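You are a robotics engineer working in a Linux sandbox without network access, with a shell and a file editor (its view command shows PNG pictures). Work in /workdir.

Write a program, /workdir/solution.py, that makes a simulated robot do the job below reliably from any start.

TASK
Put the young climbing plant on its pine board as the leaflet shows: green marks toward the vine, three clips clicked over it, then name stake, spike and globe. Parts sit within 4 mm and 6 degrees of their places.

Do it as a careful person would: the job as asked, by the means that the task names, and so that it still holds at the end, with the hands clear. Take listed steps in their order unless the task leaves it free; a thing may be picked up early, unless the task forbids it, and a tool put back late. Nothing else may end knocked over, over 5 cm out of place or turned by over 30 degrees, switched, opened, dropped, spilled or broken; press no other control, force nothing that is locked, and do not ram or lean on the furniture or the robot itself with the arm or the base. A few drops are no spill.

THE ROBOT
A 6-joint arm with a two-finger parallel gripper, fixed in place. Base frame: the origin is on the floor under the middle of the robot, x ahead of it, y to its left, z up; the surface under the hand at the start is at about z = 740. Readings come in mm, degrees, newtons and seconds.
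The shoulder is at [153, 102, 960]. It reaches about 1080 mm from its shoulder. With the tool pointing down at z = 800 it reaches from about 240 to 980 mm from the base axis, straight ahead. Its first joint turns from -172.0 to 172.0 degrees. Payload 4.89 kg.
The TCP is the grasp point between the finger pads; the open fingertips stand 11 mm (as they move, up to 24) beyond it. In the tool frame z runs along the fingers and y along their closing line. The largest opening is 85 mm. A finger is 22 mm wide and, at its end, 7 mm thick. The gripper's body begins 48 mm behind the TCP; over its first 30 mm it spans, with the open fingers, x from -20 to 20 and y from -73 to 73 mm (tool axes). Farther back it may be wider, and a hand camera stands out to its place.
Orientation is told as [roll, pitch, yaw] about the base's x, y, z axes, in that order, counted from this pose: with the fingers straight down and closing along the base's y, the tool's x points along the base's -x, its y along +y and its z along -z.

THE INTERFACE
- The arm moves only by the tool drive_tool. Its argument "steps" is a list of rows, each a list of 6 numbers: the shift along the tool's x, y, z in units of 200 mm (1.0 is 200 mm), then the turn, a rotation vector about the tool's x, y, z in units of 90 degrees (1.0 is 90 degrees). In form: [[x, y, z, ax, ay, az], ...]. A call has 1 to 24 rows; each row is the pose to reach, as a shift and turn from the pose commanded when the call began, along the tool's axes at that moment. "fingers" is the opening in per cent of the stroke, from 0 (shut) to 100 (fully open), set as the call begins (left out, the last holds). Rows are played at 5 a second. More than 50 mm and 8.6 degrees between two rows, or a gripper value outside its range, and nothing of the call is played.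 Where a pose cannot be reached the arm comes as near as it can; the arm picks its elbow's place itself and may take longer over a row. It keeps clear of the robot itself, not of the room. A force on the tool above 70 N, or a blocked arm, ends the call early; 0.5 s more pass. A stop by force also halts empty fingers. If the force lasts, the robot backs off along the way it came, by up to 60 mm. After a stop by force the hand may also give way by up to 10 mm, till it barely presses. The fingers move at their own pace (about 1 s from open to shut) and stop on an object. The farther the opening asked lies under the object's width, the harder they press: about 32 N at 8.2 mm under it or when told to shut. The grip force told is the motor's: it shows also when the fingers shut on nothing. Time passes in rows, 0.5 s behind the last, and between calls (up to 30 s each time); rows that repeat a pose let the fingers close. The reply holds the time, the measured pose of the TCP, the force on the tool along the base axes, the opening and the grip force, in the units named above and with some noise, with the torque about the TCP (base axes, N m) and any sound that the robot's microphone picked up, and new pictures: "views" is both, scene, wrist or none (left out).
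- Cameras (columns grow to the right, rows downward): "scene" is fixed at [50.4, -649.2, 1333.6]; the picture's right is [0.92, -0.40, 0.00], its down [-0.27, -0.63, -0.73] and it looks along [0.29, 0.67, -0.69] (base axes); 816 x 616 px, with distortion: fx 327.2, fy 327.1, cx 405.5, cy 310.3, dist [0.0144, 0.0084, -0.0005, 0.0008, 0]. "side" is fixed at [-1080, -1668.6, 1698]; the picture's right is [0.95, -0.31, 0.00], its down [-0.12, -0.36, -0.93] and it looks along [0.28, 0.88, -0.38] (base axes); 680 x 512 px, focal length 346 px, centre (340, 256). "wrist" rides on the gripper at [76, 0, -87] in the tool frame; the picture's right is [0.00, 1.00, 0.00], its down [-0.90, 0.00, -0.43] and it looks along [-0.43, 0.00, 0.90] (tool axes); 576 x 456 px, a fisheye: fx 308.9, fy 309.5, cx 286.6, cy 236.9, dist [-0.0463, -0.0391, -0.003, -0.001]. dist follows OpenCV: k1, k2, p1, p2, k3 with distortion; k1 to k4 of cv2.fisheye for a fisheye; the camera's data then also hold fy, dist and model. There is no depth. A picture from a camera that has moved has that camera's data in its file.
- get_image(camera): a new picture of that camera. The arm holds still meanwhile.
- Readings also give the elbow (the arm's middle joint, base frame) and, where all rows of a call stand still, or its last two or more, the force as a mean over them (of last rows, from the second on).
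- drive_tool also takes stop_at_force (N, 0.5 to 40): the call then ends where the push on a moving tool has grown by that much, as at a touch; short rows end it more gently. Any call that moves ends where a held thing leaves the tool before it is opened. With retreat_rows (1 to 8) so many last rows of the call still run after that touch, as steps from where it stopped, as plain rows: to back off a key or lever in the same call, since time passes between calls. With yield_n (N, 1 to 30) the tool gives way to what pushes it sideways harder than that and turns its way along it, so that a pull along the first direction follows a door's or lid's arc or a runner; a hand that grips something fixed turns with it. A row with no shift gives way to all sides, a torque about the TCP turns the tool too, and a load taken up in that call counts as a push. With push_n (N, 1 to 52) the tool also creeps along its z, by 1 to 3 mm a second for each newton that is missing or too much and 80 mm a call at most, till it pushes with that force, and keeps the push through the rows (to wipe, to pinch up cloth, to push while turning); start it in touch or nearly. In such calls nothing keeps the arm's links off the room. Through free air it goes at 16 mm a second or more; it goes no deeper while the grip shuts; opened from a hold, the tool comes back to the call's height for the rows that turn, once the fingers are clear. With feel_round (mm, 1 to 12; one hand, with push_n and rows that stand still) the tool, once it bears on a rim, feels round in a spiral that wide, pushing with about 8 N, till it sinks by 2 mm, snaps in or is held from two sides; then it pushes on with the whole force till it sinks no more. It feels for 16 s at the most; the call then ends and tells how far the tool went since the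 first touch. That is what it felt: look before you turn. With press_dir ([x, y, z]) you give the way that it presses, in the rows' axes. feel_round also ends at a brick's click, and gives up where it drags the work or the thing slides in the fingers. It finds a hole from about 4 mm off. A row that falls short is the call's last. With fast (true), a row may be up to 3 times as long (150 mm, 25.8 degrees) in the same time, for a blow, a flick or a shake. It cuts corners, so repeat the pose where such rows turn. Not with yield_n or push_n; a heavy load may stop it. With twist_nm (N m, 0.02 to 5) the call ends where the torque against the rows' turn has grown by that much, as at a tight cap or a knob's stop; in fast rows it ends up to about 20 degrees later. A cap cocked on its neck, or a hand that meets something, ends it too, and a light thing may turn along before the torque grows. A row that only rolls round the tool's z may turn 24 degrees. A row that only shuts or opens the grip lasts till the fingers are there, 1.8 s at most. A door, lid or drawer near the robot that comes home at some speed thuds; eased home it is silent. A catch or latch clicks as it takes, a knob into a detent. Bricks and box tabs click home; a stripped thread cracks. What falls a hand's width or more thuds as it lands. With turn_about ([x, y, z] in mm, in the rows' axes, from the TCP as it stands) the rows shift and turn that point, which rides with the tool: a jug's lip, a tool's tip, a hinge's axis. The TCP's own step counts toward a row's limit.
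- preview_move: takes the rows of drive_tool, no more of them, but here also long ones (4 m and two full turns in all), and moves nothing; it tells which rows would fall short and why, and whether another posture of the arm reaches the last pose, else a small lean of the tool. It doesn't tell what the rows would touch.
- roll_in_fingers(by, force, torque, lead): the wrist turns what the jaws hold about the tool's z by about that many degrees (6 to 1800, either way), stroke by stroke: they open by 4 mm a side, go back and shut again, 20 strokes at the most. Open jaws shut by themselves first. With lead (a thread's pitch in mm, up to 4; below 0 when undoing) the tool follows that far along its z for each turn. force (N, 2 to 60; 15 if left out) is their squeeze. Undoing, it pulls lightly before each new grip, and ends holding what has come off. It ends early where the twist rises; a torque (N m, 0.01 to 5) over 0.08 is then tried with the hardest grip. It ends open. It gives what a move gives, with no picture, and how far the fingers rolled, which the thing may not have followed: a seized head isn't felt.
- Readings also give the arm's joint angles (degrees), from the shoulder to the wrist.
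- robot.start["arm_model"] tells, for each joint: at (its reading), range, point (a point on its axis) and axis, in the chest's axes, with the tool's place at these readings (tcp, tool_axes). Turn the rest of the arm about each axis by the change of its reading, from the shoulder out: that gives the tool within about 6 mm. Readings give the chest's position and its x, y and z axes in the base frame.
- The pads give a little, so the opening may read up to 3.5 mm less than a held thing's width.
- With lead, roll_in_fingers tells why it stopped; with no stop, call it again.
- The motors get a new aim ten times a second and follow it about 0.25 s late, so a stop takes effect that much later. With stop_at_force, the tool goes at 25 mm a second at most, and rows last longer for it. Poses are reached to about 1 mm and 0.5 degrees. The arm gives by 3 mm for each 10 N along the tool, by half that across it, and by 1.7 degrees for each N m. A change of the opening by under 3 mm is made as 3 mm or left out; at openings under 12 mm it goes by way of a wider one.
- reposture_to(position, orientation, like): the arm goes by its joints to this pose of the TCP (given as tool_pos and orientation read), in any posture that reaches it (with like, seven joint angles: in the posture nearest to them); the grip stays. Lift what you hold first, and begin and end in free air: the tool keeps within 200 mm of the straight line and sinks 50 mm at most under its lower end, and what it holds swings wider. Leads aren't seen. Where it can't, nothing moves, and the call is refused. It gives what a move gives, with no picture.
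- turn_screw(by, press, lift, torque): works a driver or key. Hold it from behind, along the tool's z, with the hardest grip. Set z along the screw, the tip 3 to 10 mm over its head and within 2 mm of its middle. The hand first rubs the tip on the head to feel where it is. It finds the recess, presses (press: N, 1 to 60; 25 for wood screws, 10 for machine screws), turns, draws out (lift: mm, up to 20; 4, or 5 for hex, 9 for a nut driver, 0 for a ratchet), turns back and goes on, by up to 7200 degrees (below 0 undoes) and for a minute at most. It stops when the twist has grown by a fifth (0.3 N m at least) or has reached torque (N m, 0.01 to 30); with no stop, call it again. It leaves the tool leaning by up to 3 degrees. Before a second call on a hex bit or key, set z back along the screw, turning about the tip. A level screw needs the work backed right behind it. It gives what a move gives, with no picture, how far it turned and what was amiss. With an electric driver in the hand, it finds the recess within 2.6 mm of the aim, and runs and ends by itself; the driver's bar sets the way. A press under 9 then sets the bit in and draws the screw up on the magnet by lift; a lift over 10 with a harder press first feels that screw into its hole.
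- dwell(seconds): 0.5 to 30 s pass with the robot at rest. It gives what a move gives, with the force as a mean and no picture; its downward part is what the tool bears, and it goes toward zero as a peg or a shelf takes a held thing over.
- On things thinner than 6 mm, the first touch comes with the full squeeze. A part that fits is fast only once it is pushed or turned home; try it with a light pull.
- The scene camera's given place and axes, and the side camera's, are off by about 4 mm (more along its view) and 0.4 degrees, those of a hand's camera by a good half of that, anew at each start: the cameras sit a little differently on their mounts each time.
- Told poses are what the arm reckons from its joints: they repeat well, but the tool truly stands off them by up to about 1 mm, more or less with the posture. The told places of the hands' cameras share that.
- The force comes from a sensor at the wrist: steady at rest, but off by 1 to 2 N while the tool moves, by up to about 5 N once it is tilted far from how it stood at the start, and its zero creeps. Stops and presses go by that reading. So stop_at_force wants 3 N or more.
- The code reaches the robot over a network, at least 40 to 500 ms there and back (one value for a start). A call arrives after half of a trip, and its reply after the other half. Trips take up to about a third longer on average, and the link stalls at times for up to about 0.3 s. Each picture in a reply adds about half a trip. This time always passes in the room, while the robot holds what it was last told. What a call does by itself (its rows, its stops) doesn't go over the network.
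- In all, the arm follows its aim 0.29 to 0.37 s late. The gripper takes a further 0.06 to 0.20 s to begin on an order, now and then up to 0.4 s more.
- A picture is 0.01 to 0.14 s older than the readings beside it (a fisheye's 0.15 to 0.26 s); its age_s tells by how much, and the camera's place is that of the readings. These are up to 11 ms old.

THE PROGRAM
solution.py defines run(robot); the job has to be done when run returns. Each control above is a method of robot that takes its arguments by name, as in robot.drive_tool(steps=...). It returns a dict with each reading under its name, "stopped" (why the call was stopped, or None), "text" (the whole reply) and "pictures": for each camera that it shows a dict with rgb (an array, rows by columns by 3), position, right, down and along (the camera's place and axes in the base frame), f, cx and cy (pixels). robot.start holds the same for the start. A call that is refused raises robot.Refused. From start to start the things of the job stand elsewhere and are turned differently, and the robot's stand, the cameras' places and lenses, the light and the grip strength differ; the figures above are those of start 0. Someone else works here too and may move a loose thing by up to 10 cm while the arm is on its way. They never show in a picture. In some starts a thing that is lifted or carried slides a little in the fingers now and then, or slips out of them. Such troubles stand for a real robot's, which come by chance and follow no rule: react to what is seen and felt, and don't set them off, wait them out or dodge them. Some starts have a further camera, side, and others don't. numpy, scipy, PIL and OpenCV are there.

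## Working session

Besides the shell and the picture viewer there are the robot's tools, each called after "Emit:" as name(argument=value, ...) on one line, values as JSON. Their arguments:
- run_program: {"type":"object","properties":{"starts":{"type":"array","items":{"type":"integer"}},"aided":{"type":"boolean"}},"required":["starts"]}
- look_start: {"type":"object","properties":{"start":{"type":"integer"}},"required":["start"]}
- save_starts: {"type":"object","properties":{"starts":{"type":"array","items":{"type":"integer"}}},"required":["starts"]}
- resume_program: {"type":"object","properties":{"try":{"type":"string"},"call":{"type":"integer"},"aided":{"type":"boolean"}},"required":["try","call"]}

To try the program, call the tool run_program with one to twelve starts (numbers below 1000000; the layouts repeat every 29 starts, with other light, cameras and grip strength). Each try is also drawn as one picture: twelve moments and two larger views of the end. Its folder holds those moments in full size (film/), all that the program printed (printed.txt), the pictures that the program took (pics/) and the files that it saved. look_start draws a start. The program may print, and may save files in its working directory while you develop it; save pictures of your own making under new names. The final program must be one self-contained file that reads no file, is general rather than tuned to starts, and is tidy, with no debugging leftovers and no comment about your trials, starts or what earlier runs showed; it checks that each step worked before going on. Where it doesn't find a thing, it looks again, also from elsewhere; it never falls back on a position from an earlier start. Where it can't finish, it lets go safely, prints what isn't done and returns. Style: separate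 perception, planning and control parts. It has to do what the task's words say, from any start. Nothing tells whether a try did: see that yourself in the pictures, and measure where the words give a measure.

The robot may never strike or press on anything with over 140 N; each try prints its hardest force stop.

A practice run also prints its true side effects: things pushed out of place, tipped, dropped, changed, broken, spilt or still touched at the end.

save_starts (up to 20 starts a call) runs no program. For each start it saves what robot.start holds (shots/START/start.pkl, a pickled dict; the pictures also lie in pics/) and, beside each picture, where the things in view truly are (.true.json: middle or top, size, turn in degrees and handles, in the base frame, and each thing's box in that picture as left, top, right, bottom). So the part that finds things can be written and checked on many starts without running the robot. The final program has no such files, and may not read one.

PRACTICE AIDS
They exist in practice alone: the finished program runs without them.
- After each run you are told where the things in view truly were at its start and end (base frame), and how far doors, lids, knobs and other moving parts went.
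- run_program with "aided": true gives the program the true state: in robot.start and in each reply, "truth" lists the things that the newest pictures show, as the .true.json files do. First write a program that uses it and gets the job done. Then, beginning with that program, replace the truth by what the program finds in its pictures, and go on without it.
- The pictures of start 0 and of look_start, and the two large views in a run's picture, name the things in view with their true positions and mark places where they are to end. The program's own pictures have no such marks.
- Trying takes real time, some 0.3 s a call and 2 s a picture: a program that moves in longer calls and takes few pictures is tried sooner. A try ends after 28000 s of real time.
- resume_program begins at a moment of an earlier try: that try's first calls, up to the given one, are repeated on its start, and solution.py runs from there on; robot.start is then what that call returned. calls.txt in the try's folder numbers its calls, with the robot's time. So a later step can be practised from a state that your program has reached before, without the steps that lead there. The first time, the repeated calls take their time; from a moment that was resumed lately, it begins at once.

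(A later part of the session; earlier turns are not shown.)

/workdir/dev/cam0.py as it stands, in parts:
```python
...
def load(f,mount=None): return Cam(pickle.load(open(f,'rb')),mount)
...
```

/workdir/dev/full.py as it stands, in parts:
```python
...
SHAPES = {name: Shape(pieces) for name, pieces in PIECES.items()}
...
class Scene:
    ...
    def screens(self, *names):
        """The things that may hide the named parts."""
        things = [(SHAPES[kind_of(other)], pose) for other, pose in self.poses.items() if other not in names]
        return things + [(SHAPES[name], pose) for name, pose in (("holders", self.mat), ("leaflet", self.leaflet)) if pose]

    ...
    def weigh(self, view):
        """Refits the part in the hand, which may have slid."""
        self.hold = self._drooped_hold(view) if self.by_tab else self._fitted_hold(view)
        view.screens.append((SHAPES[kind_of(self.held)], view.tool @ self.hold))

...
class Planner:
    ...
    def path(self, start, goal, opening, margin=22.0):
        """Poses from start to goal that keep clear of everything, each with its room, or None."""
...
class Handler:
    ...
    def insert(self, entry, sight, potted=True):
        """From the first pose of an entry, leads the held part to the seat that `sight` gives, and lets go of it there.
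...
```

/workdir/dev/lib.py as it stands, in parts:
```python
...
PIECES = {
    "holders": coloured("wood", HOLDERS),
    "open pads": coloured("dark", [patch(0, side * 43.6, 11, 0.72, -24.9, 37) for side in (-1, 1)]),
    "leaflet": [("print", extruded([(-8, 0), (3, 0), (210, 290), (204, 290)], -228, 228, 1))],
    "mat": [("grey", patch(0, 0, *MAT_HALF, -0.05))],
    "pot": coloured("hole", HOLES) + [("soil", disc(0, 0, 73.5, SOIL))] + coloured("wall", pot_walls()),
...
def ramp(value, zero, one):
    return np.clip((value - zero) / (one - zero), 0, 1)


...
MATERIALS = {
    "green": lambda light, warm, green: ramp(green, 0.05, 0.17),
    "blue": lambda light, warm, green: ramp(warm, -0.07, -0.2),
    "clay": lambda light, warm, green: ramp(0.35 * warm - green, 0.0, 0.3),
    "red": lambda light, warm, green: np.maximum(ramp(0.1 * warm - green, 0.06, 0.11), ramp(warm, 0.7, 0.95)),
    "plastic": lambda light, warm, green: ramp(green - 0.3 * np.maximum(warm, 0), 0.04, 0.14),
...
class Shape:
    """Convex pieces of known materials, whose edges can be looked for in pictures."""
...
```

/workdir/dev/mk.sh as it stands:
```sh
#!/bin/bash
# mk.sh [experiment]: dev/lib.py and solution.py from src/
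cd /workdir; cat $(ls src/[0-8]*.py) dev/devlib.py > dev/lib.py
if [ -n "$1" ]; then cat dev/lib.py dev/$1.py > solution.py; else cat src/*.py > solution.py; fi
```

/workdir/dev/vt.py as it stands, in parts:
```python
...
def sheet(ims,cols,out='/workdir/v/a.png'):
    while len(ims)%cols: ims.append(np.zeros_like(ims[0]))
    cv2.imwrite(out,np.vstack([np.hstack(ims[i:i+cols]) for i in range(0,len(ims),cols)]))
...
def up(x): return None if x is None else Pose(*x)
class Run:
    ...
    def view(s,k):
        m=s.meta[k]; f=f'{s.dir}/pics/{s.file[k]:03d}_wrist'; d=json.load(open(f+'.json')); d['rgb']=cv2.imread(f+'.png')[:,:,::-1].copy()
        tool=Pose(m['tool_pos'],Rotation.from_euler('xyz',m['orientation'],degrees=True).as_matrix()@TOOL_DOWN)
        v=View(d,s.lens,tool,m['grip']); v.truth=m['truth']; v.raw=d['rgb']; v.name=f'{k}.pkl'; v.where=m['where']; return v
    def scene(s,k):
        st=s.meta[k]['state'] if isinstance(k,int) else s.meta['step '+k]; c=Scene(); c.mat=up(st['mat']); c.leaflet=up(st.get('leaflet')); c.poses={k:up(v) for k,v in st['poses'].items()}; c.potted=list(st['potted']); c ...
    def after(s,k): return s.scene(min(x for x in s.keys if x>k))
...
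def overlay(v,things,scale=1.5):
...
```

```bash
cd /workdir && cat dev/vt.py; cat src/30_vision.py
```

```text
import sys,glob,json,time; sys.path.insert(0,'/workdir/dev')
from lib import *
np.set_printoptions(precision=2,suppress=True,linewidth=170)
def loadv(f,lens):
    d=pickle.load(open(f,'rb'))
    tool=Pose(d['tool_pos'],Rotation.from_euler('xyz',d['orientation'],degrees=True).as_matrix()@TOOL_DOWN)
    v=View(d,lens,tool,d['grip']); v.truth=d.get('truth'); v.raw=d['rgb']; v.name=f.split('/')[-1]; return v
def start_truth(n): return true_poses(json.load(open(f'/workdir/shots/{n}/pics/000_scene.true.json'))['things'])
def setcast(lens,views,M):
    P=M(box_points((-140,-400,0),(140,400,0.01),20))[None]; t=[]
    for v in views:
        px=v.project(P); ok=v.read(v.open_area,px)>0.9; t.append(np.log(v.read(v.rgb,px)[ok]+14))
    t=np.vstack(t); lens.cast=np.median(t-t.mean(1,keepdims=True),axis=0)
def draw(v,shape,pose,screens=(),size=300,pad=15):
    m=Matches(v,shape,pose,list(screens),2)
    if not m.count: return np.zeros((size,size,3),np.uint8)
    lo,hi=m.pixels.min(0),m.pixels.max(0); c=(lo+hi)/2; s=size/(max(hi-lo)+2*pad)
    A=np.array([[s,0,size/2-s*c[0]],[0,s,size/2-s*c[1]]]); im=cv2.warpAffine(np.ascontiguousarray(v.raw[:,:,::-1]),A,(size,size),flags=cv2.INTER_CUBIC)
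    ok=((np.abs(m.offsets)<1.2)*m.merits).max(1)>0.15
    for p,o,cr in zip(m.pixels,ok,m.creases): cv2.circle(im,tuple(np.round((p@A[:,:2].T+A[:,2])*16).astype(int)),16,((0,255,255) if cr else (255,255,0)) if o else (0,0,255),-1,cv2.LINE_AA,4)
    cv2.putText(im,f'{v.name[:-4]} {m.share():.2f}',(2,12),0,0.42,(255,0,255),1); return im
def sheet(ims,cols,out='/workdir/v/a.png'):
    while len(ims)%cols: ims.append(np.zeros_like(ims[0]))
    cv2.imwrite(out,np.vstack([np.hstack(ims[i:i+cols]) for i in range(0,len(ims),cols)]))
def delta(A,B): D=A.inverse()@B; return np.r_[D.p,vec_of(D.R)]
def resid(views,shape,pose,screens=()):
    R={}
    for v in views:
        m=Matches(v,shape,pose,list(screens),3)
        if not m.count: continue
        g,t=m.pull(np.zeros(m.count),1.0); sc=np.linalg.norm(pose(m.points)-v.pose.p,axis=1)/309
        for k in set(m.materials):
            r=(m.materials==k)&(t>0.5)&~m.creases; R.setdefault(k,[]).extend((g*sc)[r])
    return {str(k):(round(float(np.median(v)),2),round(float(np.std(v)),2)) for k,v in R.items() if len(v)}
def run_lens(n):
    x,c=pickle.load(open('/workdir/dev/mounts.pkl','rb'))[n]; l=Lens(); l.mount=Pose(x[:3],rot_vec(x[3:])); l.cast=c; return l
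def why(pl,pose,opening,ignore=()):
    q=pl.kin.joints(pose)
    if q is None:
        k=copy.copy(pl.kin); k.LOW=np.full(6,-999); k.HIGH=np.full(6,999); q=k.joints(pose); return f'kin {None if q is None else q.round(0)}'
    o=copy.copy(pl); out={}
    o.things={'x':Blob([(9e3,0,0)],1)}; out['base']=o.room(pose,opening,ignore); o.mat=None; o.floor=749.01; out['self']=o.room(pose,opening,ignore); o.mat=pl.mat; o.floor=pl.floor
    for n,t in pl.things.items():
        o.things={n:t}; r=o.room(pose,opening,ignore)
        if r<out['base']-1e-6: out[n]=r
    return ' '.join(f'{k}:{v:.0f}' for k,v in out.items() if v<15)
def up(x): return None if x is None else Pose(*x)
class Run:
    def __init__(s,name):
        s.dir=sorted(glob.glob(f'/workdir/runs/{name}*'))[0]; s.meta=pickle.load(open(s.dir+'/meta.pkl','rb')); s.n=int(s.dir.split('start')[-1]); s.keys=[k for k in s.meta if isinstance(k,int)]
        st=s.meta[s.keys[-1]]['state']; s.lens=Lens(up(st['mount'])); s.lens.cast=st['cast']; s.first=s.keys[0]
        have=sorted(int(f.split('/')[-1].split('_')[0]) for f in glob.glob(s.dir+'/pics/*_wrist.png')); s.file=dict(zip(s.keys,have[-len(s.keys):]))
    def view(s,k):
        m=s.meta[k]; f=f'{s.dir}/pics/{s.file[k]:03d}_wrist'; d=json.load(open(f+'.json')); d['rgb']=cv2.imread(f+'.png')[:,:,::-1].copy()
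        tool=Pose(m['tool_pos'],Rotation.from_euler('xyz',m['orientation'],degrees=True).as_matrix()@TOOL_DOWN)
        v=View(d,s.lens,tool,m['grip']); v.truth=m['truth']; v.raw=d['rgb']; v.name=f'{k}.pkl'; v.where=m['where']; return v
    def scene(s,k):
        st=s.meta[k]['state'] if isinstance(k,int) else s.meta['step '+k]; c=Scene(); c.mat=up(st['mat']); c.leaflet=up(st.get('leaflet')); c.poses={k:up(v) for k,v in st['poses'].items()}; c.potted=list(st['potted']); c.held=st['held']; c.hold=up(st['hold']); return c
    def after(s,k): return s.scene(min(x for x in s.keys if x>k))
KEY={'pot':('nursery',(0,0,62.5)),'board':('pine',(0,0,200)),'plant':('climbing',(8,0,169)),'stake':('name',(0,0,44)),'spike':('spike',(0,0,39)),'globe':('globe',(0,0,48)),'clip':('clip',(0,0,0))}
def terr(name,pose,truth):
    k,c=KEY[kind_of(name)]; c=pose(c); T=[t for t in truth or [] if k in t['name']]
    if not T: return None
    t=min(T,key=lambda t:np.linalg.norm(c-t['centre'])); return c-t['centre']
def overlay(v,things,scale=1.5):
    im=cv2.resize(np.ascontiguousarray(v.raw[:,:,::-1]),None,fx=scale,fy=scale,interpolation=cv2.INTER_CUBIC)
    for i,(shape,pose) in enumerate(things):
        m=Matches(v,shape,pose,[t for j,t in enumerate(things) if j!=i],2)
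        if not m.count: continue
        ok=((np.abs(m.offsets)<1.2)*m.merits).max(1)>0.15
        for p,o in zip(m.pixels,ok): cv2.circle(im,tuple(np.round(((p+.5)*scale-.5)*16).astype(int)),18,(255,255,0) if o else (0,0,255),-1,cv2.LINE_AA,4)
    cv2.putText(im,v.name[:-4],(2,14),0,0.5,(255,0,255),1); return im


# ======================================================================================
# Perception: pictures, colours and the fitting of shapes
# ======================================================================================

def ramp(value, zero, one):
    return np.clip((value - zero) / (one - zero), 0, 1)


# How well a shade fits a material, from its logarithmic brightness, warmth and greenness beside the grey mat's.
MATERIALS = {
    "green": lambda light, warm, green: ramp(green, 0.05, 0.17),
    "blue": lambda light, warm, green: ramp(warm, -0.07, -0.2),
    "clay": lambda light, warm, green: ramp(0.35 * warm - green, 0.0, 0.3),
    "red": lambda light, warm, green: np.maximum(ramp(0.1 * warm - green, 0.06, 0.11), ramp(warm, 0.7, 0.95)),
    "plastic": lambda light, warm, green: ramp(green - 0.3 * np.maximum(warm, 0), 0.04, 0.14),
    "grey": lambda light, warm, green: ramp(np.hypot(warm, 2 * green), 0.22, 0.08),
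    "wood": lambda light, warm, green: ramp(warm, 0.12, 0.3) * ramp(green, 0.2, 0.1),
    "pale": lambda light, warm, green: ramp(light, -0.15, 0.3) * ramp(warm, 0.3, 0.1) * ramp(green, 0.15, 0.05),
    "dark": lambda light, warm, green: ramp(light, -0.35, -0.7) * ramp(warm, 0.5, 0.25) * ramp(green, 0.15, 0.05),
    "hole": lambda light, warm, green: ramp(light, -0.8, -1.5),
    "soil": lambda light, warm, green: np.maximum(ramp(light, -0.25, -0.65), ramp(warm, 0.3, 0.5)),
}
SEE_THROUGH = ("hole", "soil")


def camera_pose(picture):
    left, _, right = np.linalg.svd(np.column_stack([picture[axis] for axis in ("right", "down", "along")]))
    return Pose(picture["position"], left @ right)


def leaves_move_along(before, after):
    """Whether leaves go along with the hand, from two pictures of a fixed camera, each with the place of the hand."""
    masks, places = [], []
    for picture, point in (before, after):
        shades = np.log(cv2.GaussianBlur(np.array(picture["rgb"], np.float32), (0, 0), 1.0) + 14)
        excess = shades[..., 1:2] - shades[..., ::2]
        local = camera_pose(picture).local(point - 110 * Z)
        places.append(picture["f"] * local[:2] / local[2] + (picture["cx"], picture["cy"]))
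        centre, radius = tuple(places[-1].astype(int).tolist()), int(290 * picture["f"] / local[2])
        near = cv2.circle(np.zeros(shades.shape[:2]), centre, radius, 1, -1)
        masks.append(near * np.all(excess > np.median(excess, axis=(0, 1)) + (0.06, 0.1), axis=2))
    gone, come = (mask * (1 - cv2.dilate(other, np.ones((5, 5)))) for mask, other in (masks, masks[::-1]))
    return np.sum(gone * ndimage.shift(cv2.dilate(come, np.ones((9, 9))), (places[0] - places[1])[::-1], order=0)) > 30


class Lens:
    """What the hand camera has learnt about itself: where it sits on the tool, and its colour cast."""

    def __init__(self, mount):
        self.mount = mount
        self.cast = np.zeros(3, np.float32)

    def centre_on_pads(self, views):
        """Shifts the mount so that the open finger pads are seen where they are."""
        errors = []
        for view in map(copy.copy, views):
            view.screens = []
            pads = fit_shape(SHAPES["open pads"], [view], view.tool, (4, 4, 4, 0.01, 0.01, 0.01), slack=4.0)
            if pads.share > 0.5:
                errors.append(view.tool.local(pads.pose.p))
        if errors:
            self.mount = self.mount.shifted(-np.median(errors, axis=0))


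class View:
    """A picture of the hand camera, and where it was taken."""

    FIELD = 56.0

    def __init__(self, picture, lens, tool, opening):
        self.lens, self.tool = lens, Pose(tool.p, camera_pose(picture).R @ lens.mount.R.T)
        self.screens = [(Hand.at(opening).shape, self.tool)]
        self.focal = np.array([picture["f"], picture["fy"]])
        self.centre = np.array([picture["cx"], picture["cy"]])
        self.dist = np.r_[np.array(picture["dist"])[::-1], 1.0]
        self.rgb = cv2.GaussianBlur(np.array(picture["rgb"], np.float32), (0, 0), 0.6)
        height, width = self.rgb.shape[:2]
        middle = self.rgb[height // 10:height * 6 // 10:3, width // 6:-width // 6:3]
        self.level = float(np.median(np.log(middle.mean(axis=2) + 14)))
        self._open = None

    @property
    def pose(self):
        return self.tool @ self.lens.mount

    def pixels(self, local):
        """Where points, given in the camera's frame, appear in the picture."""
        off = np.hypot(local[..., 0], local[..., 1]) + 1e-9
        angle = np.minimum(np.arctan2(off, local[..., 2]), 1.15)
        return local[..., :2] * (angle * np.polyval(self.dist, angle * angle) / off)[..., None] * self.focal + self.centre

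    def project(self, points):
        return self.pixels(self.pose.local(points))

    def covers(self, pixels, border=4.0):
        angle = math.radians(self.FIELD)
        radius = self.focal[0] * angle * np.polyval(self.dist, angle * angle)
        size = np.array(self.rgb.shape[1::-1]) - 1
        return (np.all((pixels > border) & (pixels < size - border), axis=-1)
                & (np.linalg.norm(pixels - self.centre, axis=-1) < radius - border))

    @property
    def open_area(self):
        """A mask of the pixels that show the room, and not the hand or what it holds."""
        if self._open is None:
            rows, columns = np.indices(self.rgb.shape[:2])
            mask = self.covers(np.dstack([columns, rows])).astype(np.uint8)
            for shape, place in self.screens:
                for corners in shape.corners:
                    cv2.fillConvexPoly(mask, cv2.convexHull(self.project(place(corners)).astype(np.int32)), 0)
            self._open = cv2.erode(mask, np.ones((7, 7), np.uint8)).astype(np.float32)
        return self._open

    def free_depth(self, things, blinding):
        """For each pixel, how far one sees before a known thing is in the way; 0 where that is of a blinding material."""
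        depth = np.full(self.rgb.shape[:2], 9000, np.float32)
        pieces = [(self.pose.local(place(corners)), material in blinding)
                  for shape, place in things for corners, material in zip(shape.corners, shape.materials)]
        for local, blind in sorted(pieces, key=lambda piece: -np.linalg.norm(piece[0], axis=1).max()):
            outline = cv2.convexHull(self.pixels(local).astype(np.int32))
            cv2.fillConvexPoly(depth, outline, 0.0 if blind else np.linalg.norm(local, axis=1).mean())
        return cv2.erode(depth, np.ones((3, 3))) * self.open_area

    @staticmethod
    def read(image, pixels):
        pixels = pixels.astype(np.float32)
        return cv2.remap(image, pixels[..., 0], pixels[..., 1], cv2.INTER_LINEAR)

    def shade(self, rgb):
        red, green, blue = np.moveaxis(np.log(rgb + 14) - self.lens.cast, -1, 0)
        return (red + green + blue) / 3 - self.level, red - blue, green - (red + blue) / 2

    def edges(self, pixels, normals, materials, creases, reach):
        """For each expected edge point: offsets along its normal at which the picture has an edge, and their merit."""
        steps = np.arange(-reach - 2, reach + 2.1, 0.5)
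        line = pixels[:, None] + steps[:, None] * normals[:, None]
        side = normals[:, None, ::-1] * (1, -1)
        profile = sum(self.read(self.rgb, line + k * side) for k in (-1, 0, 1)) / 3
        slope = np.linalg.norm(profile[:, 2:] - profile[:, :-2], axis=2)
        before, here, after = slope[:, 2:-4], slope[:, 3:-3], slope[:, 4:-2]
        offsets = steps[4:-4] + 0.25 * np.clip((after - before) / np.maximum(2 * here - before - after, 1e-6), -1, 1)
        contrast = here / (profile[:, 4:-4].mean(axis=2) + 40)
        merit = ((here >= before) & (here > after)) * ramp(contrast, 0.02, 0.1)
        shades = self.shade(profile)
        for material in set(materials):
            rows = materials == material
            likeness = MATERIALS[material](*(shade[rows] for shade in shades))
            inside, outside = likeness[:, :-8], likeness[:, 8:]
            if material == "pale":
                fitting = 0.5 * ramp(shades[2][rows, :-8], 0.15, 0.05) * (1 + ramp(inside - outside, -0.1, 0.1))
            else:
                fitting = np.sqrt(inside) * (0.15 + 0.85 * ramp(inside - outside, -0.05, 0.3))
            merit[rows] *= np.where(creases[rows, None], 0.5 * np.sqrt(inside * outside), fitting)
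        best = np.argsort(-merit, axis=1)[:, :6]
        return np.take_along_axis(offsets, best, 1), np.take_along_axis(merit, best, 1)


class Shape:
    """Convex pieces of known materials, whose edges can be looked for in pictures."""

    def __init__(self, pieces):
        planes, edges, self.first = [], [], []
        for index, (_, corners) in enumerate(pieces):
            hull = ConvexHull(corners)
            self.first.append(sum(map(len, planes)))
            planes.append(hull.equations[np.unique(hull.equations.round(4), axis=0, return_index=True)[1]])
            for face, others in enumerate(hull.neighbors):
                for k, other in enumerate(others):
                    normals = hull.equations[[face, other], :3]
                    if other > face and normals[0] @ normals[1] < 0.9999:
                        edges.append(np.r_[corners[np.delete(hull.simplices[face], k)].ravel(), normals.ravel(), index])
        edges = np.array(edges)
        self.planes = np.vstack(planes)
        self.ends, self.normals = edges[:, :6].reshape(-1, 2, 3), edges[:, 6:12].reshape(-1, 2, 3)
        self.owner = edges[:, 12].astype(int)
        self.materials = np.array([material for material, _ in pieces])
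        self.solid = ~np.isin(self.materials, SEE_THROUGH)
        self.corners = [corners for _, corners in pieces]
        corners = np.vstack(self.corners)
        self.centre = (corners.min(axis=0) + corners.max(axis=0)) / 2
        self.reach = np.linalg.norm(corners - self.centre, axis=1).max()

    def lead(self, eye, points):
        """For each point and piece: how far before the point its line of sight enters the piece, or -inf."""
        far = np.linalg.norm(points - eye, axis=1, keepdims=True)
        rate = (((points - eye) / far) @ self.planes[:, :3].T).astype(np.float32) + np.float32(1e-9)
        meet = -(self.planes[:, :3] @ eye + self.planes[:, 3]).astype(np.float32) / rate
        enter = np.maximum.reduceat(np.where(rate < 0, meet, 0), self.first, axis=1)
        leave = np.minimum.reduceat(np.where(rate > 0, meet, np.inf), self.first, axis=1)
        return np.where(enter < leave, far - enter, -np.inf)

    def hides(self, eye, points, slack=1.5):
        hidden = np.zeros(len(points), bool)
        rays = unit(points - eye)
        passing = np.linalg.norm(np.cross(rays, self.centre - eye), axis=1) < self.reach
        if passing.any():
            hidden[passing] = (self.lead(eye, points[passing])[:, self.solid] > slack).any(axis=1)
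        return hidden

    def outline(self, eye, step):
        """Points on the edges seen from the eye, their outward directions, materials, and which are mere creases."""
        facing = np.einsum("ijk,ik->ij", self.normals, unit(eye - self.ends.mean(axis=1)))
        rim = facing[:, 0] * facing[:, 1] < 0
        sharp = np.sum(self.normals[:, 0] * self.normals[:, 1], axis=1) < 0.5
        crease = (facing.min(axis=1) > 0.25) & sharp & np.isin(self.materials[self.owner], ("green", "clay"))
        chosen = np.flatnonzero((rim | crease) & np.isin(self.materials[self.owner], list(MATERIALS)))
        lengths = np.linalg.norm(self.ends[chosen, 1] - self.ends[chosen, 0], axis=1)
        stations = np.cumsum(lengths)
        marks = np.arange(step / 2, stations[-1], step)
        index = np.searchsorted(stations, marks)
        share = np.clip((stations[index] - marks) / lengths[index], 0.1, 0.9)[:, None]
        edge = chosen[index]
        run = self.ends[edge, 1] - self.ends[edge, 0]
        points = self.ends[edge, 0] + share * run
        across = np.cross(unit(run), unit(points - eye))
        sidelong = np.linalg.norm(across, axis=1) > 0.3
        outward = unit(across) * np.sign(np.sum(across * self.normals[edge].sum(axis=1), axis=1) + 1e-9)[:, None]
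        materials, crease = self.materials[self.owner[edge]], crease[edge]
        lead = self.lead(eye, points + 0.35 * outward)
        alike = (lead > -np.inf) & (self.materials == materials[:, None])
        shown = np.where(crease, ~(lead[:, self.solid] > 1.5).any(axis=1), ~(alike | (lead > 2.0) & self.solid).any(axis=1))
        for face in (0, 1):
            beside = points[crease] + 0.3 * self.normals[edge[crease], face] - 0.3 * self.normals[edge[crease], 1 - face]
            shown[crease] &= ~self.hides(eye, beside, 0.0)
        shown &= sidelong
        return points[shown], outward[shown], materials[shown], crease[shown]


SHAPES = {name: Shape(pieces) for name, pieces in PIECES.items()}


class Sighting:
    """A fitted pose, the share of its expected edges that were found, and how many were in view: per view and in all."""

    def __init__(self, pose, matches):
        self.pose = pose
        self.shares = np.array([match.share() if match.count else 0.0 for match in matches])
        self.counts = np.array([match.count for match in matches])
        weights = self.counts * [match.breadth() if match.count else 0.0 for match in matches]
        self.count = int(weights.sum())
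        self.share = float(self.shares @ weights / max(weights.sum(), 1))


class Matches:
    """The edges of a shape that one view should show, and the edges that it does show near them."""

    def __init__(self, view, shape, pose, screens, reach):
        eye = view.pose.p
        scale = np.linalg.norm(eye - pose(shape.centre)) / view.focal[0]
        points, outward, materials, creases = shape.outline(pose.local(eye), max(2.5 * scale, shape.reach / 45))
        world, outward = pose(points), outward @ pose.R.T
        pixels = view.project(world)
        shown = view.covers(pixels)
        for screen, place in view.screens + screens:
            for side in (-1.2, 1.2):
                beside = world[shown] + side * scale * outward[shown]
                shown[shown] = ~screen.hides(place.local(eye), place.local(beside), 3.0)
        self.view, self.outline, self.points, self.pixels = view, pixels, points[shown], pixels[shown]
        self.count = len(self.points)
        if self.count:
            along = np.cross(unit(world - eye), outward)[shown]
            tangents = unit(view.project(world[shown] + 0.1 * along) - self.pixels)[:, ::-1] * (1, -1)
            sense = np.sum(tangents * (view.project(world[shown] + 0.1 * outward[shown]) - self.pixels), axis=1)
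            self.normals = tangents * np.sign(sense)[:, None]
            self.materials, self.creases = materials[shown], creases[shown]
            self.offsets, self.merits = view.edges(self.pixels, self.normals, self.materials, self.creases, reach)

    def shifts(self, pose):
        """How far the edge points move along their normals with the shape placed so."""
        return np.sum((self.view.project(pose(self.points)) - self.pixels) * self.normals, axis=1)

    def pull(self, shifts, spread):
        """The gap from each edge point to the edges near it, and the trust in that gap."""
        gaps = self.offsets - shifts[:, None]
        weights = self.merits * np.exp(-0.5 * (gaps / spread) ** 2)
        total = weights.sum(axis=1)
        return np.sum(weights * gaps, axis=1) / (total + 1e-9), total / (total + 0.25)

    def breadth(self):
        """How far the view counts as evidence: little where the shape is a mere line, which any edge would match."""
        return max(float(ramp(min(cv2.minAreaRect(self.outline.astype(np.float32))[1]), 3, 8)), 0.25)

    def share(self):
        found = ((np.abs(self.offsets) < 1.2) * ramp(self.merits, 0.05, 0.3)).max(axis=1)
        return float(np.average(found, weights=np.where(self.creases, 0.2, 1.0)))


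def fit_shape(shape, views, guess, freedom, screens=(), slack=4.0, frame=None):
    """Moves a shape from its guessed pose till its edges lie on those in the views.

    `freedom` tells how far it may stray along and about the axes of `frame`, `slack` how far off its edges may be.
    """
    frame = frame or guess
    held = frame.inverse() @ guess
    prior, state = np.array(freedom, float), np.zeros(6)

    def spread_in(view, size):
        return float(np.clip(size * view.focal[0] / np.linalg.norm(view.pose.p - guess(shape.centre)), 0.7, 14.0))

    for size in [slack * 0.45 ** k for k in range(6) if slack * 0.45 ** k > 0.6] + [min(slack, 0.35), 0.0]:
        pose = frame.nudged(state) @ held
        matches = [Matches(view, shape, pose, list(screens), math.ceil(2.2 * spread_in(view, size))) for view in views]
        seen = [match for match in matches if match.count]
        if not seen or not size:
            break
        nudged = [frame.nudged(state + 0.05 * axis) @ held for axis in np.eye(6)]
        rates = [np.column_stack([match.shifts(other) for other in nudged]) / 0.05 for match in seen]
        step = np.zeros(6)
        for narrowing in np.geomspace(1.0, 0.5, 8):
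            normal, right = np.diag(prior ** -2.0), -(state + step) / prior ** 2
            for match, rate in zip(seen, rates):
                spread = spread_in(match.view, size * narrowing)
                gaps, trust = match.pull(rate @ step, spread)
                weights = trust * min(1.0, 80 / match.count) / (0.5 * spread + 0.2) ** 2
                normal, right = normal + (rate.T * weights) @ rate, right + (rate.T * weights) @ gaps
            step += np.linalg.solve(normal, right)
        state += step
    return Sighting(pose, matches)
```

```bash
cd /workdir && cat src/20_parts.py | sed -n 1,230p
```

```text
# ======================================================================================
# The kit: shapes of its parts, and where each belongs
# ======================================================================================
# Mat: origin in the middle of its top, x away from the robot; it carries wooden holders.
# Pot: origin under its middle, x from the round hole toward the board's slot.
# Board: origin at its tip, z toward its top, green marks on the -x face.
# Plant: origin under the root plug, the vine on the +x side.
# Clip: origin in its middle, the tab on the -x side, the arms toward +x.
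# Stake, spike, globe: origin at the tip, z up; the stake's plate faces -x.

MAT_TOP, MAT_THICK, MAT_HALF = 749.0, 9.0, (160.0, 420.0)
POT_RIM, POT_RADIUS, SOIL = 125.0, 77.0, 109.0
NOTCHES = (145.0, 215.0, 285.0)
BOARD_IN_POT = Pose((30, 0, 30))
PLANT_IN_POT = Pose((-16, 0, 62))
STAKE_IN_POT = Pose((-30, 47.2, 75))
SPIKE_IN_POT = Pose((-28.6, -47.2, 55))
GLOBE_IN_SPIKE = Pose((0, 0, 40))
STAKE_IN_HOLDER = Pose((-91, -350, 4))
CLIP_HOME = -13.0
CLIPS = ("clip 1", "clip 2", "clip 3")
ROUND = ("spike", "globe")
PARTS = ("pot", "board", "plant") + CLIPS + ("stake",) + ROUND

VINE = [(10, 0, 50), (24.5, 0, 70), (35, 0, 84), (36.3, 0, 104), (36.3, 0, 200), (36, 0, 285)]
STALKS = [[(30, 0, 80), (31, 10, 91), (33, 22, 104), (34, 34, 114), (36, 48, 125)],
          [(36, 0, 218), (36, 10, 226), (35, 21, 235), (33, 32, 240), (33, 44, 244)],
          [(36, 0, 285), (34, 6, 297), (32, 13, 305), (31, 21, 312)],
          [(30, 0, 80), (31, -10, 91), (32, -20, 101), (36, -30, 109), (41, -41, 116)],
          [(36, 0, 148), (35, -10, 158), (34, -21, 170), (33, -32, 179), (34, -49, 190)],
          [(36, 0, 285), (35, -8, 291), (34, -18, 299), (33, -27, 304), (32, -40, 308)]]
# Each leaf: base, tip, reach of its upper half, reach of its lower half, bow of its midrib.
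LEAVES = [[(36, 48, 127), (19, 120, 78), (-3, 16, 22), (-25.5, -14, -17), (2, 0, 3)],
          [(33, 44, 244), (19, 127, 181), (-6, 20, 25), (-31.5, -16, -17.5), (2, 0, 6)],
          [(30.5, 21.5, 312.5), (22, 67.5, 335), (-1, -6.5, 13.5), (-15, 3.5, -11.5), (0, -4.5, 0)],
          [(41, -40, 117.5), (36, -109, 79), (-2, -14.5, 22.5), (-25, 7, -15), (2, -1, 5)],
          [(34.5, -49.5, 191), (23, -128, 140), (-6, -13, 26), (-31, 15, -22), (2.5, 0, 5)],
          [(32, -40, 308), (20, -117, 260), (-2, -14.5, 26.5), (-28, 15.5, -18), (0, 0, 4.5)]]


def kind_of(name):
    return name.split()[0]


def parent_of(name):
    """What a part is put into."""
    return "board" if name in CLIPS else "spike" if name == "globe" else "pot"


def seat_of(name, poses):
    """Where a part belongs, given the pot and what is in it so far."""
    pot = poses["pot"]
    if name in CLIPS:
        return poses["board"] @ Pose((CLIP_HOME, 0, NOTCHES[CLIPS.index(name)]))
    if name in ROUND:
        seat = Pose(poses["spike"](GLOBE_IN_SPIKE.p) if name == "globe" else pot(SPIKE_IN_POT.p), pot.R)
        return seat @ Pose(R=rot_z(-21))
    return pot @ {"board": BOARD_IN_POT, "plant": PLANT_IN_POT, "stake": STAKE_IN_POT}[name]


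def misfit(name, poses):
    """How far a part is from its place, and by how much it is turned."""
    error = seat_of(name, poses).inverse() @ poses[name]
    return float(np.linalg.norm(error.p)), error.tilt if name in ROUND else Pose().gap_to(error)[1]


def leaf_lines(leaf, count=11):
    """The midrib and the two edges of a leaf."""
    base, tip, upper, lower, bow = np.array(leaf, float)
    s = np.linspace(0, 1, count)[:, None]
    width = np.abs(np.sin(np.pi * s ** 0.8)) ** 0.9
    midrib = base + s * (tip - base) + 4 * s * (1 - s) * bow
    return midrib, midrib + width * upper, midrib + width * lower


def leaf_points(leaf):
    midrib, upper, lower = leaf_lines(leaf, 19)
    return np.vstack([spaced(rib, 6.0) for rib in zip(upper, midrib, lower)])


def board_pieces():
    levels = [(0, 7), (16, 15)]
    for notch in NOTCHES:
        levels += [(notch - 8.75, 15), (notch - 8.75, 13), (notch + 8.75, 13), (notch + 8.75, 15)]
    levels += [(400, 15)]
    pieces = []
    for low, high in zip(levels, levels[1:]):
        if high[0] > low[0]:
            cuts = spaced([low, high], 32.0)
            pieces += [extruded([(-u, a), (u, a), (v, b), (-v, b)], -6, 6, 0) for (a, u), (b, v) in zip(cuts, cuts[1:])]
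    return pieces


def clip_pieces():
    half = [[(-7, 6), (-7, 12), (-2.5, 16.6), (-0.5, 16.6), (-0.5, 9.3), (-3.5, 6)],
            [(-0.5, 9.3), (-0.5, 16.6), (6.3, 16.6), (6.3, 9.3)],
            [(6.3, 13.3), (6.3, 16.6), (21, 16.6), (21, 13.3)]]
    outlines = [[(-21, -6), (-21, 6), (-3.5, 6), (-3.5, -6)]] + half + [np.array(outline) * (1, -1) for outline in half]
    return [extruded(outline, -7, 7) for outline in outlines]


def leaf_pieces(leaf):
    midrib, upper, lower = leaf_lines(leaf, 7)
    return [np.vstack([midrib, edge, midrib + (0.3, 0, 0.3)]) for edge in (upper, lower)]


def pot_walls():
    profile = [(75, 0, SOIL), (76, 0, SOIL), (72.5, 0, POT_RIM - 2), (72.5, 0, POT_RIM), (POT_RADIUS, 0, POT_RIM)]
    ribs = [np.array(profile) @ rot_z(yaw).T for yaw in range(0, 361, 15)]
    return [turned([(60, 0), (72, SOIL)])] + [np.vstack(pair) for pair in zip(ribs, ribs[1:])]


def patch(x, y, half_x, half_y, z, height=0.05):
    """A flat rectangle, such as the mouth of a slot, or a block."""
    return extruded([(x + u * half_x, y + v * half_y) for u in (-1, 1) for v in (-1, 1)], z, z + height)


def disc(x, y, radius, z):
    return turned([(radius, z), (radius, z + 0.05)], 24 + int(radius) // 2) + (x, y, 0)


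def coloured(colour, pieces):
    return [(colour, piece) for piece in pieces]


PLUG = turned([(20, 0), (25.8, 51)], 36)
BALL = turned([(24 * math.sin(a), 72 - 24 * math.cos(a)) for a in np.radians(np.arange(7.5, 180, 15))])
MARKS = [extruded([(u * 12, notch + v * 5.75) for u in (-1, 1) for v in (-1, 1)], -6.05, -6, 0)
         for notch in NOTCHES]
HOLES = [patch(30.1, 0, 6.7, 15.7, SOIL), disc(-16.1, 0, 26.5, SOIL),
         patch(-30, 47.2, 3.75, 7.75, SOIL), disc(-28.6, -47.2, 12.65, SOIL)]
HOLDERS = [patch(-110, 90, 24, 6, 0, 12), patch(-110, 330, 24, 6, 0, 12), patch(-91, -350, 12, 17, 0, 22),
           turned([(31.5, 0), (31.5, 20)]) + (31, 251, 0), turned([(17, 0), (17, 34)]) + (40, -190, 0),
           turned([(14.5, 0), (14.5, 30)]) + (40, -291, 0)]
PIECES = {
    "holders": coloured("wood", HOLDERS),
    "open pads": coloured("dark", [patch(0, side * 43.6, 11, 0.72, -24.9, 37) for side in (-1, 1)]),
    "leaflet": [("print", extruded([(-8, 0), (3, 0), (210, 290), (204, 290)], -228, 228, 1))],
    "mat": [("grey", patch(0, 0, *MAT_HALF, -0.05))],
    "pot": coloured("hole", HOLES) + [("soil", disc(0, 0, 73.5, SOIL))] + coloured("wall", pot_walls()),
    "board": coloured("pale", board_pieces()) + coloured("green", MARKS),
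    "plant": ([("dark", PLUG)] + coloured("green", [rod(a, b, 2.8) for a, b in zip(VINE, VINE[1:])])
              + coloured("leaf", [piece for leaf in LEAVES for piece in leaf_pieces(leaf)])),
    "clip": coloured("green", clip_pieces()),
    "stake": coloured("pale", [extruded([(-2, 0), (2, 0), (6, 5), (6, 60), (-6, 60), (-6, 5)], -1, 1, 0),
                               extruded([(-23, 60), (23, 60), (23, 88), (-23, 88)], -1, 1, 0)]),
    "spike": coloured("clay", [turned([(3.5, 0), (4.3, 2), (11.5, 56)]),
                               turned([(14, 55.5), (15, 57), (15, 77), (14, 78)])]),
    "globe": coloured("blue", [turned([(4.5, 0), (6.5, 3), (6.7, 50)]), BALL]),
}

BLOBS = {name: Blob(skin([piece for _, piece in PIECES[name]], 4.5), 0.5) for name in ("clip", "stake", "spike", "globe")}
BLOBS["stake"] = Blob(BLOBS["stake"].points * (0, 1, 1), 1.0)
BLOBS["board"] = Blob(skin(board_pieces(), 7.0), 1.0)
BLOBS["pot"] = (Blob(turned(np.linspace((60, 0), (72, SOIL), 12), 44), 1.0)
                .joined(Blob(turned([(74, POT_RIM - 9), (75, POT_RIM - 2)], 80), 2.0)))
FOLIAGE = (Blob(np.vstack([spaced(stalk, 4.0) for stalk in STALKS]), 2.0)
           .joined(Blob(np.vstack([leaf_points(leaf) for leaf in LEAVES]), 0.0)))
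BLOBS["plant"] = Blob(skin([PLUG], 7.0), 0.5).joined(Blob(spaced(VINE, 4.0), 3.2)).joined(FOLIAGE)
HOLDER_BLOBS = [Blob(skin([holder], 6.0), 1.0) for holder in HOLDERS]
```

```bash
cd /workdir && bash dev/mk.sh && cat > v/t61.py <<'E'
import sys; sys.path.insert(0,'/workdir/dev')
from vt import *
R=Run('085_start138'); ims=[]
for k in (119,122,126):
    v=R.view(k); s=R.after(k); 
    print(k,[t for t in v.truth if 'climb' in t['name']])
    ims.append(overlay(v,[(SHAPES['plant'],v.tool@s.hold)],1.2))
sheet(ims,3)
E
python3 v/t61.py
```

```text
119 [{'name': 'young climbing plant', 'centre': [567.0, 184.0, 993.0], 'size': [256.0, 68.0, 338.0], 'yaw': -89.0, 'tilt': 0, 'foot_top_z': [824.0, 1163.0]}]
122 [{'name': 'young climbing plant', 'centre': [610.0, -154.0, 1064.0], 'size': [256.0, 68.0, 338.0], 'yaw': -17.0, 'tilt': 5, 'foot_top_z': [885.0, 1243.0]}]
126 [{'name': 'young climbing plant', 'centre': [626.0, -109.0, 1038.0], 'size': [256.0, 68.0, 338.0], 'yaw': -16.0, 'tilt': 2, 'foot_top_z': [865.0, 1211.0]}]Traceback (most recent call last):
  File "/workdir/v/t61.py", line 7, in <module>
    ims.append(overlay(v,[(SHAPES['plant'],v.tool@s.hold)],1.2))
                                           ~~~~~~^~~~~~~
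  File "/workdir/dev/lib.py", line 81, in __matmul__
    return Pose(self.p + self.R @ other.p, self.R @ other.R)
                                  ^^^^^^^
AttributeError: 'NoneType' object has no attribute 'p'
```

View /workdir/v/a.png

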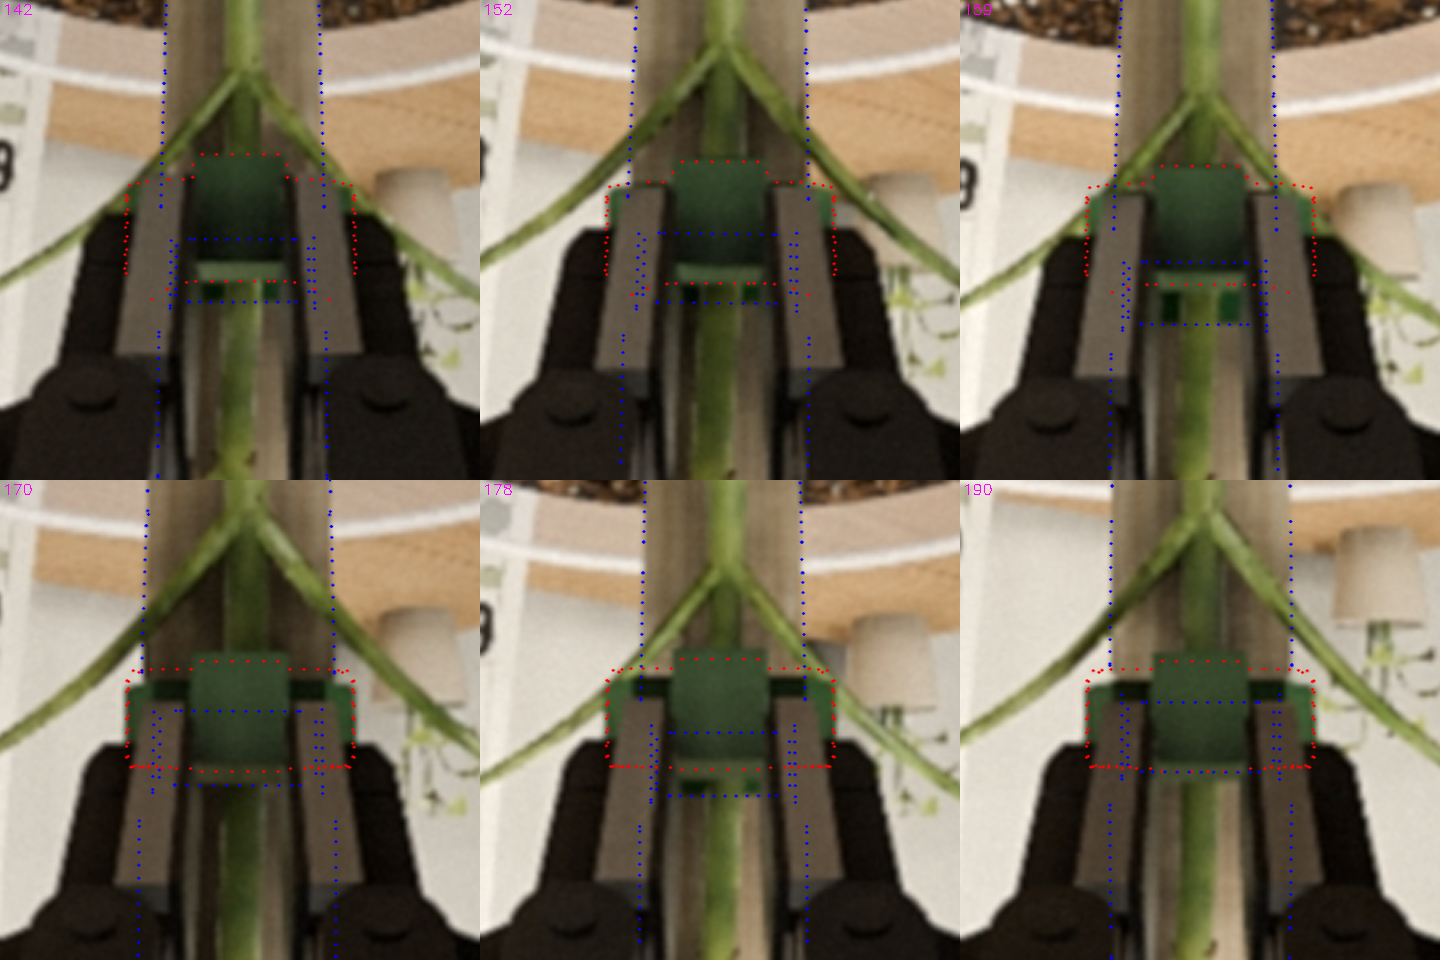

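```bash
cd /workdir && cat > v/t61.py <<'E'
import sys; sys.path.insert(0,'/workdir/dev')
from vt import *
R=Run('085_start138'); ims=[]
for k in (119,122,126):
    v=R.view(k); s=R.scene(k); s.weigh(v); v.screens.pop()
    ims.append(overlay(v,[(SHAPES['plant'],v.tool@s.hold)],1.1))
sheet(ims,3)
E
python3 v/t61.py
```

```text
(no output)
```

View /workdir/v/a.png

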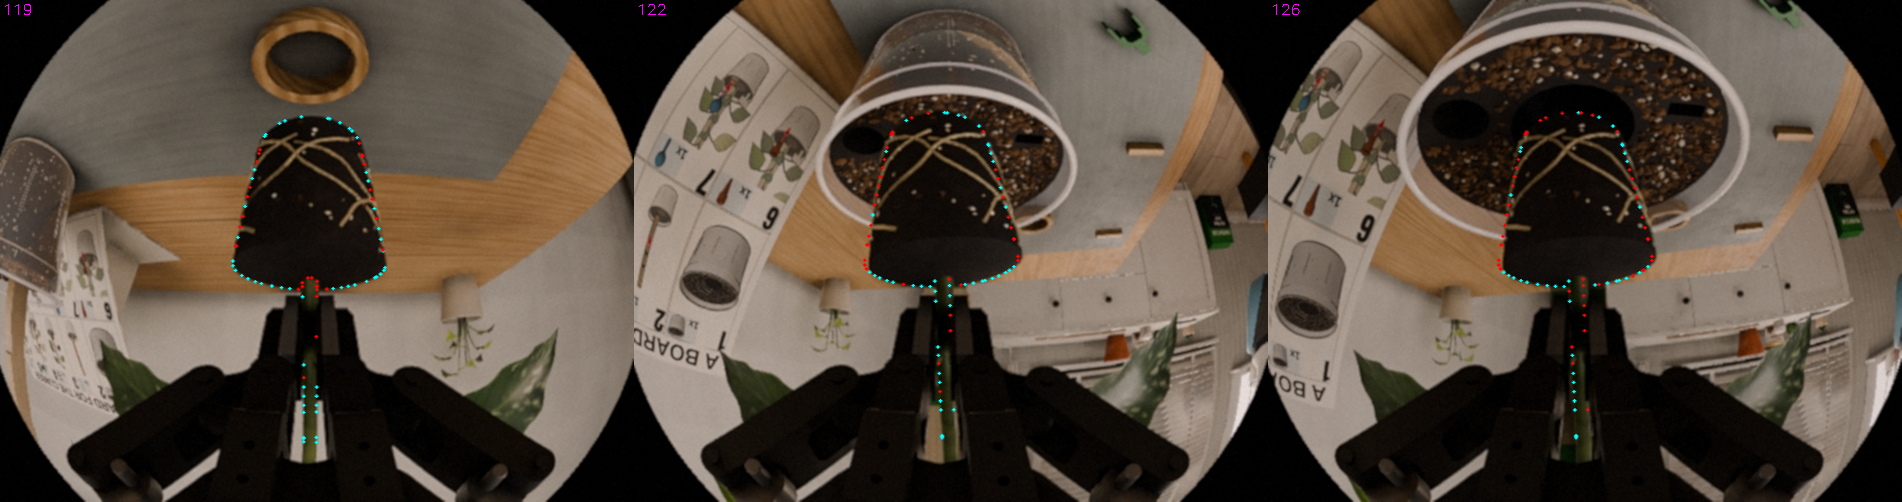

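```bash
cd /workdir && cat > v/t62.py <<'E'
import sys; sys.path.insert(0,'/workdir/dev')
from vt import *
import lib
data=[]
for r in ('063','078','083','085'):
  for d in sorted(glob.glob(f'/workdir/runs/{r}_start*')):
    R=Run(d.split('/')[-1]); seq=[]
    for k in R.keys:
        st=R.meta[k]['state']
        if st['held']=='plant':
            v=R.view(k); v.raw=None; seq.append((k,v,up(st['hold'])))
    data.append((d[-12:],seq))
pickle.dump([(n,[(k,v,pk) for k,v,pk in s]) for n,s in data],open('/tmp/plants.pkl','wb'))
print(sum(len(s) for n,s in data))
E
python3 v/t62.py; ls -la /tmp/plants.pkl
cat > v/t63.py <<'E'
import sys; sys.path.insert(0,'/workdir/dev')
from vt import *
import lib
data=dict(pickle.load(open('/tmp/plants.pkl','rb')))
lib.MATERIALS['leafy']=lambda light,warm,green: ramp(green,0.03,0.12)
S=Shape([(m if m!='leaf' else 'leafy',p) for m,p in PIECES['plant']])
ims=[]
for n in ('085_start138','085_start142','083_start130'):
  R=Run(n)
  for k,v,h in data[n][:3]:
    v=R.view(k); ims.append(overlay(v,[(S,v.tool@data[n][0][2])],1.0))
sheet(ims,3)
E
python3 v/t63.py
```

```text
145
-rw-r--r-- 1 agent agent 457421884 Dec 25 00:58 /tmp/plants.pkl
```

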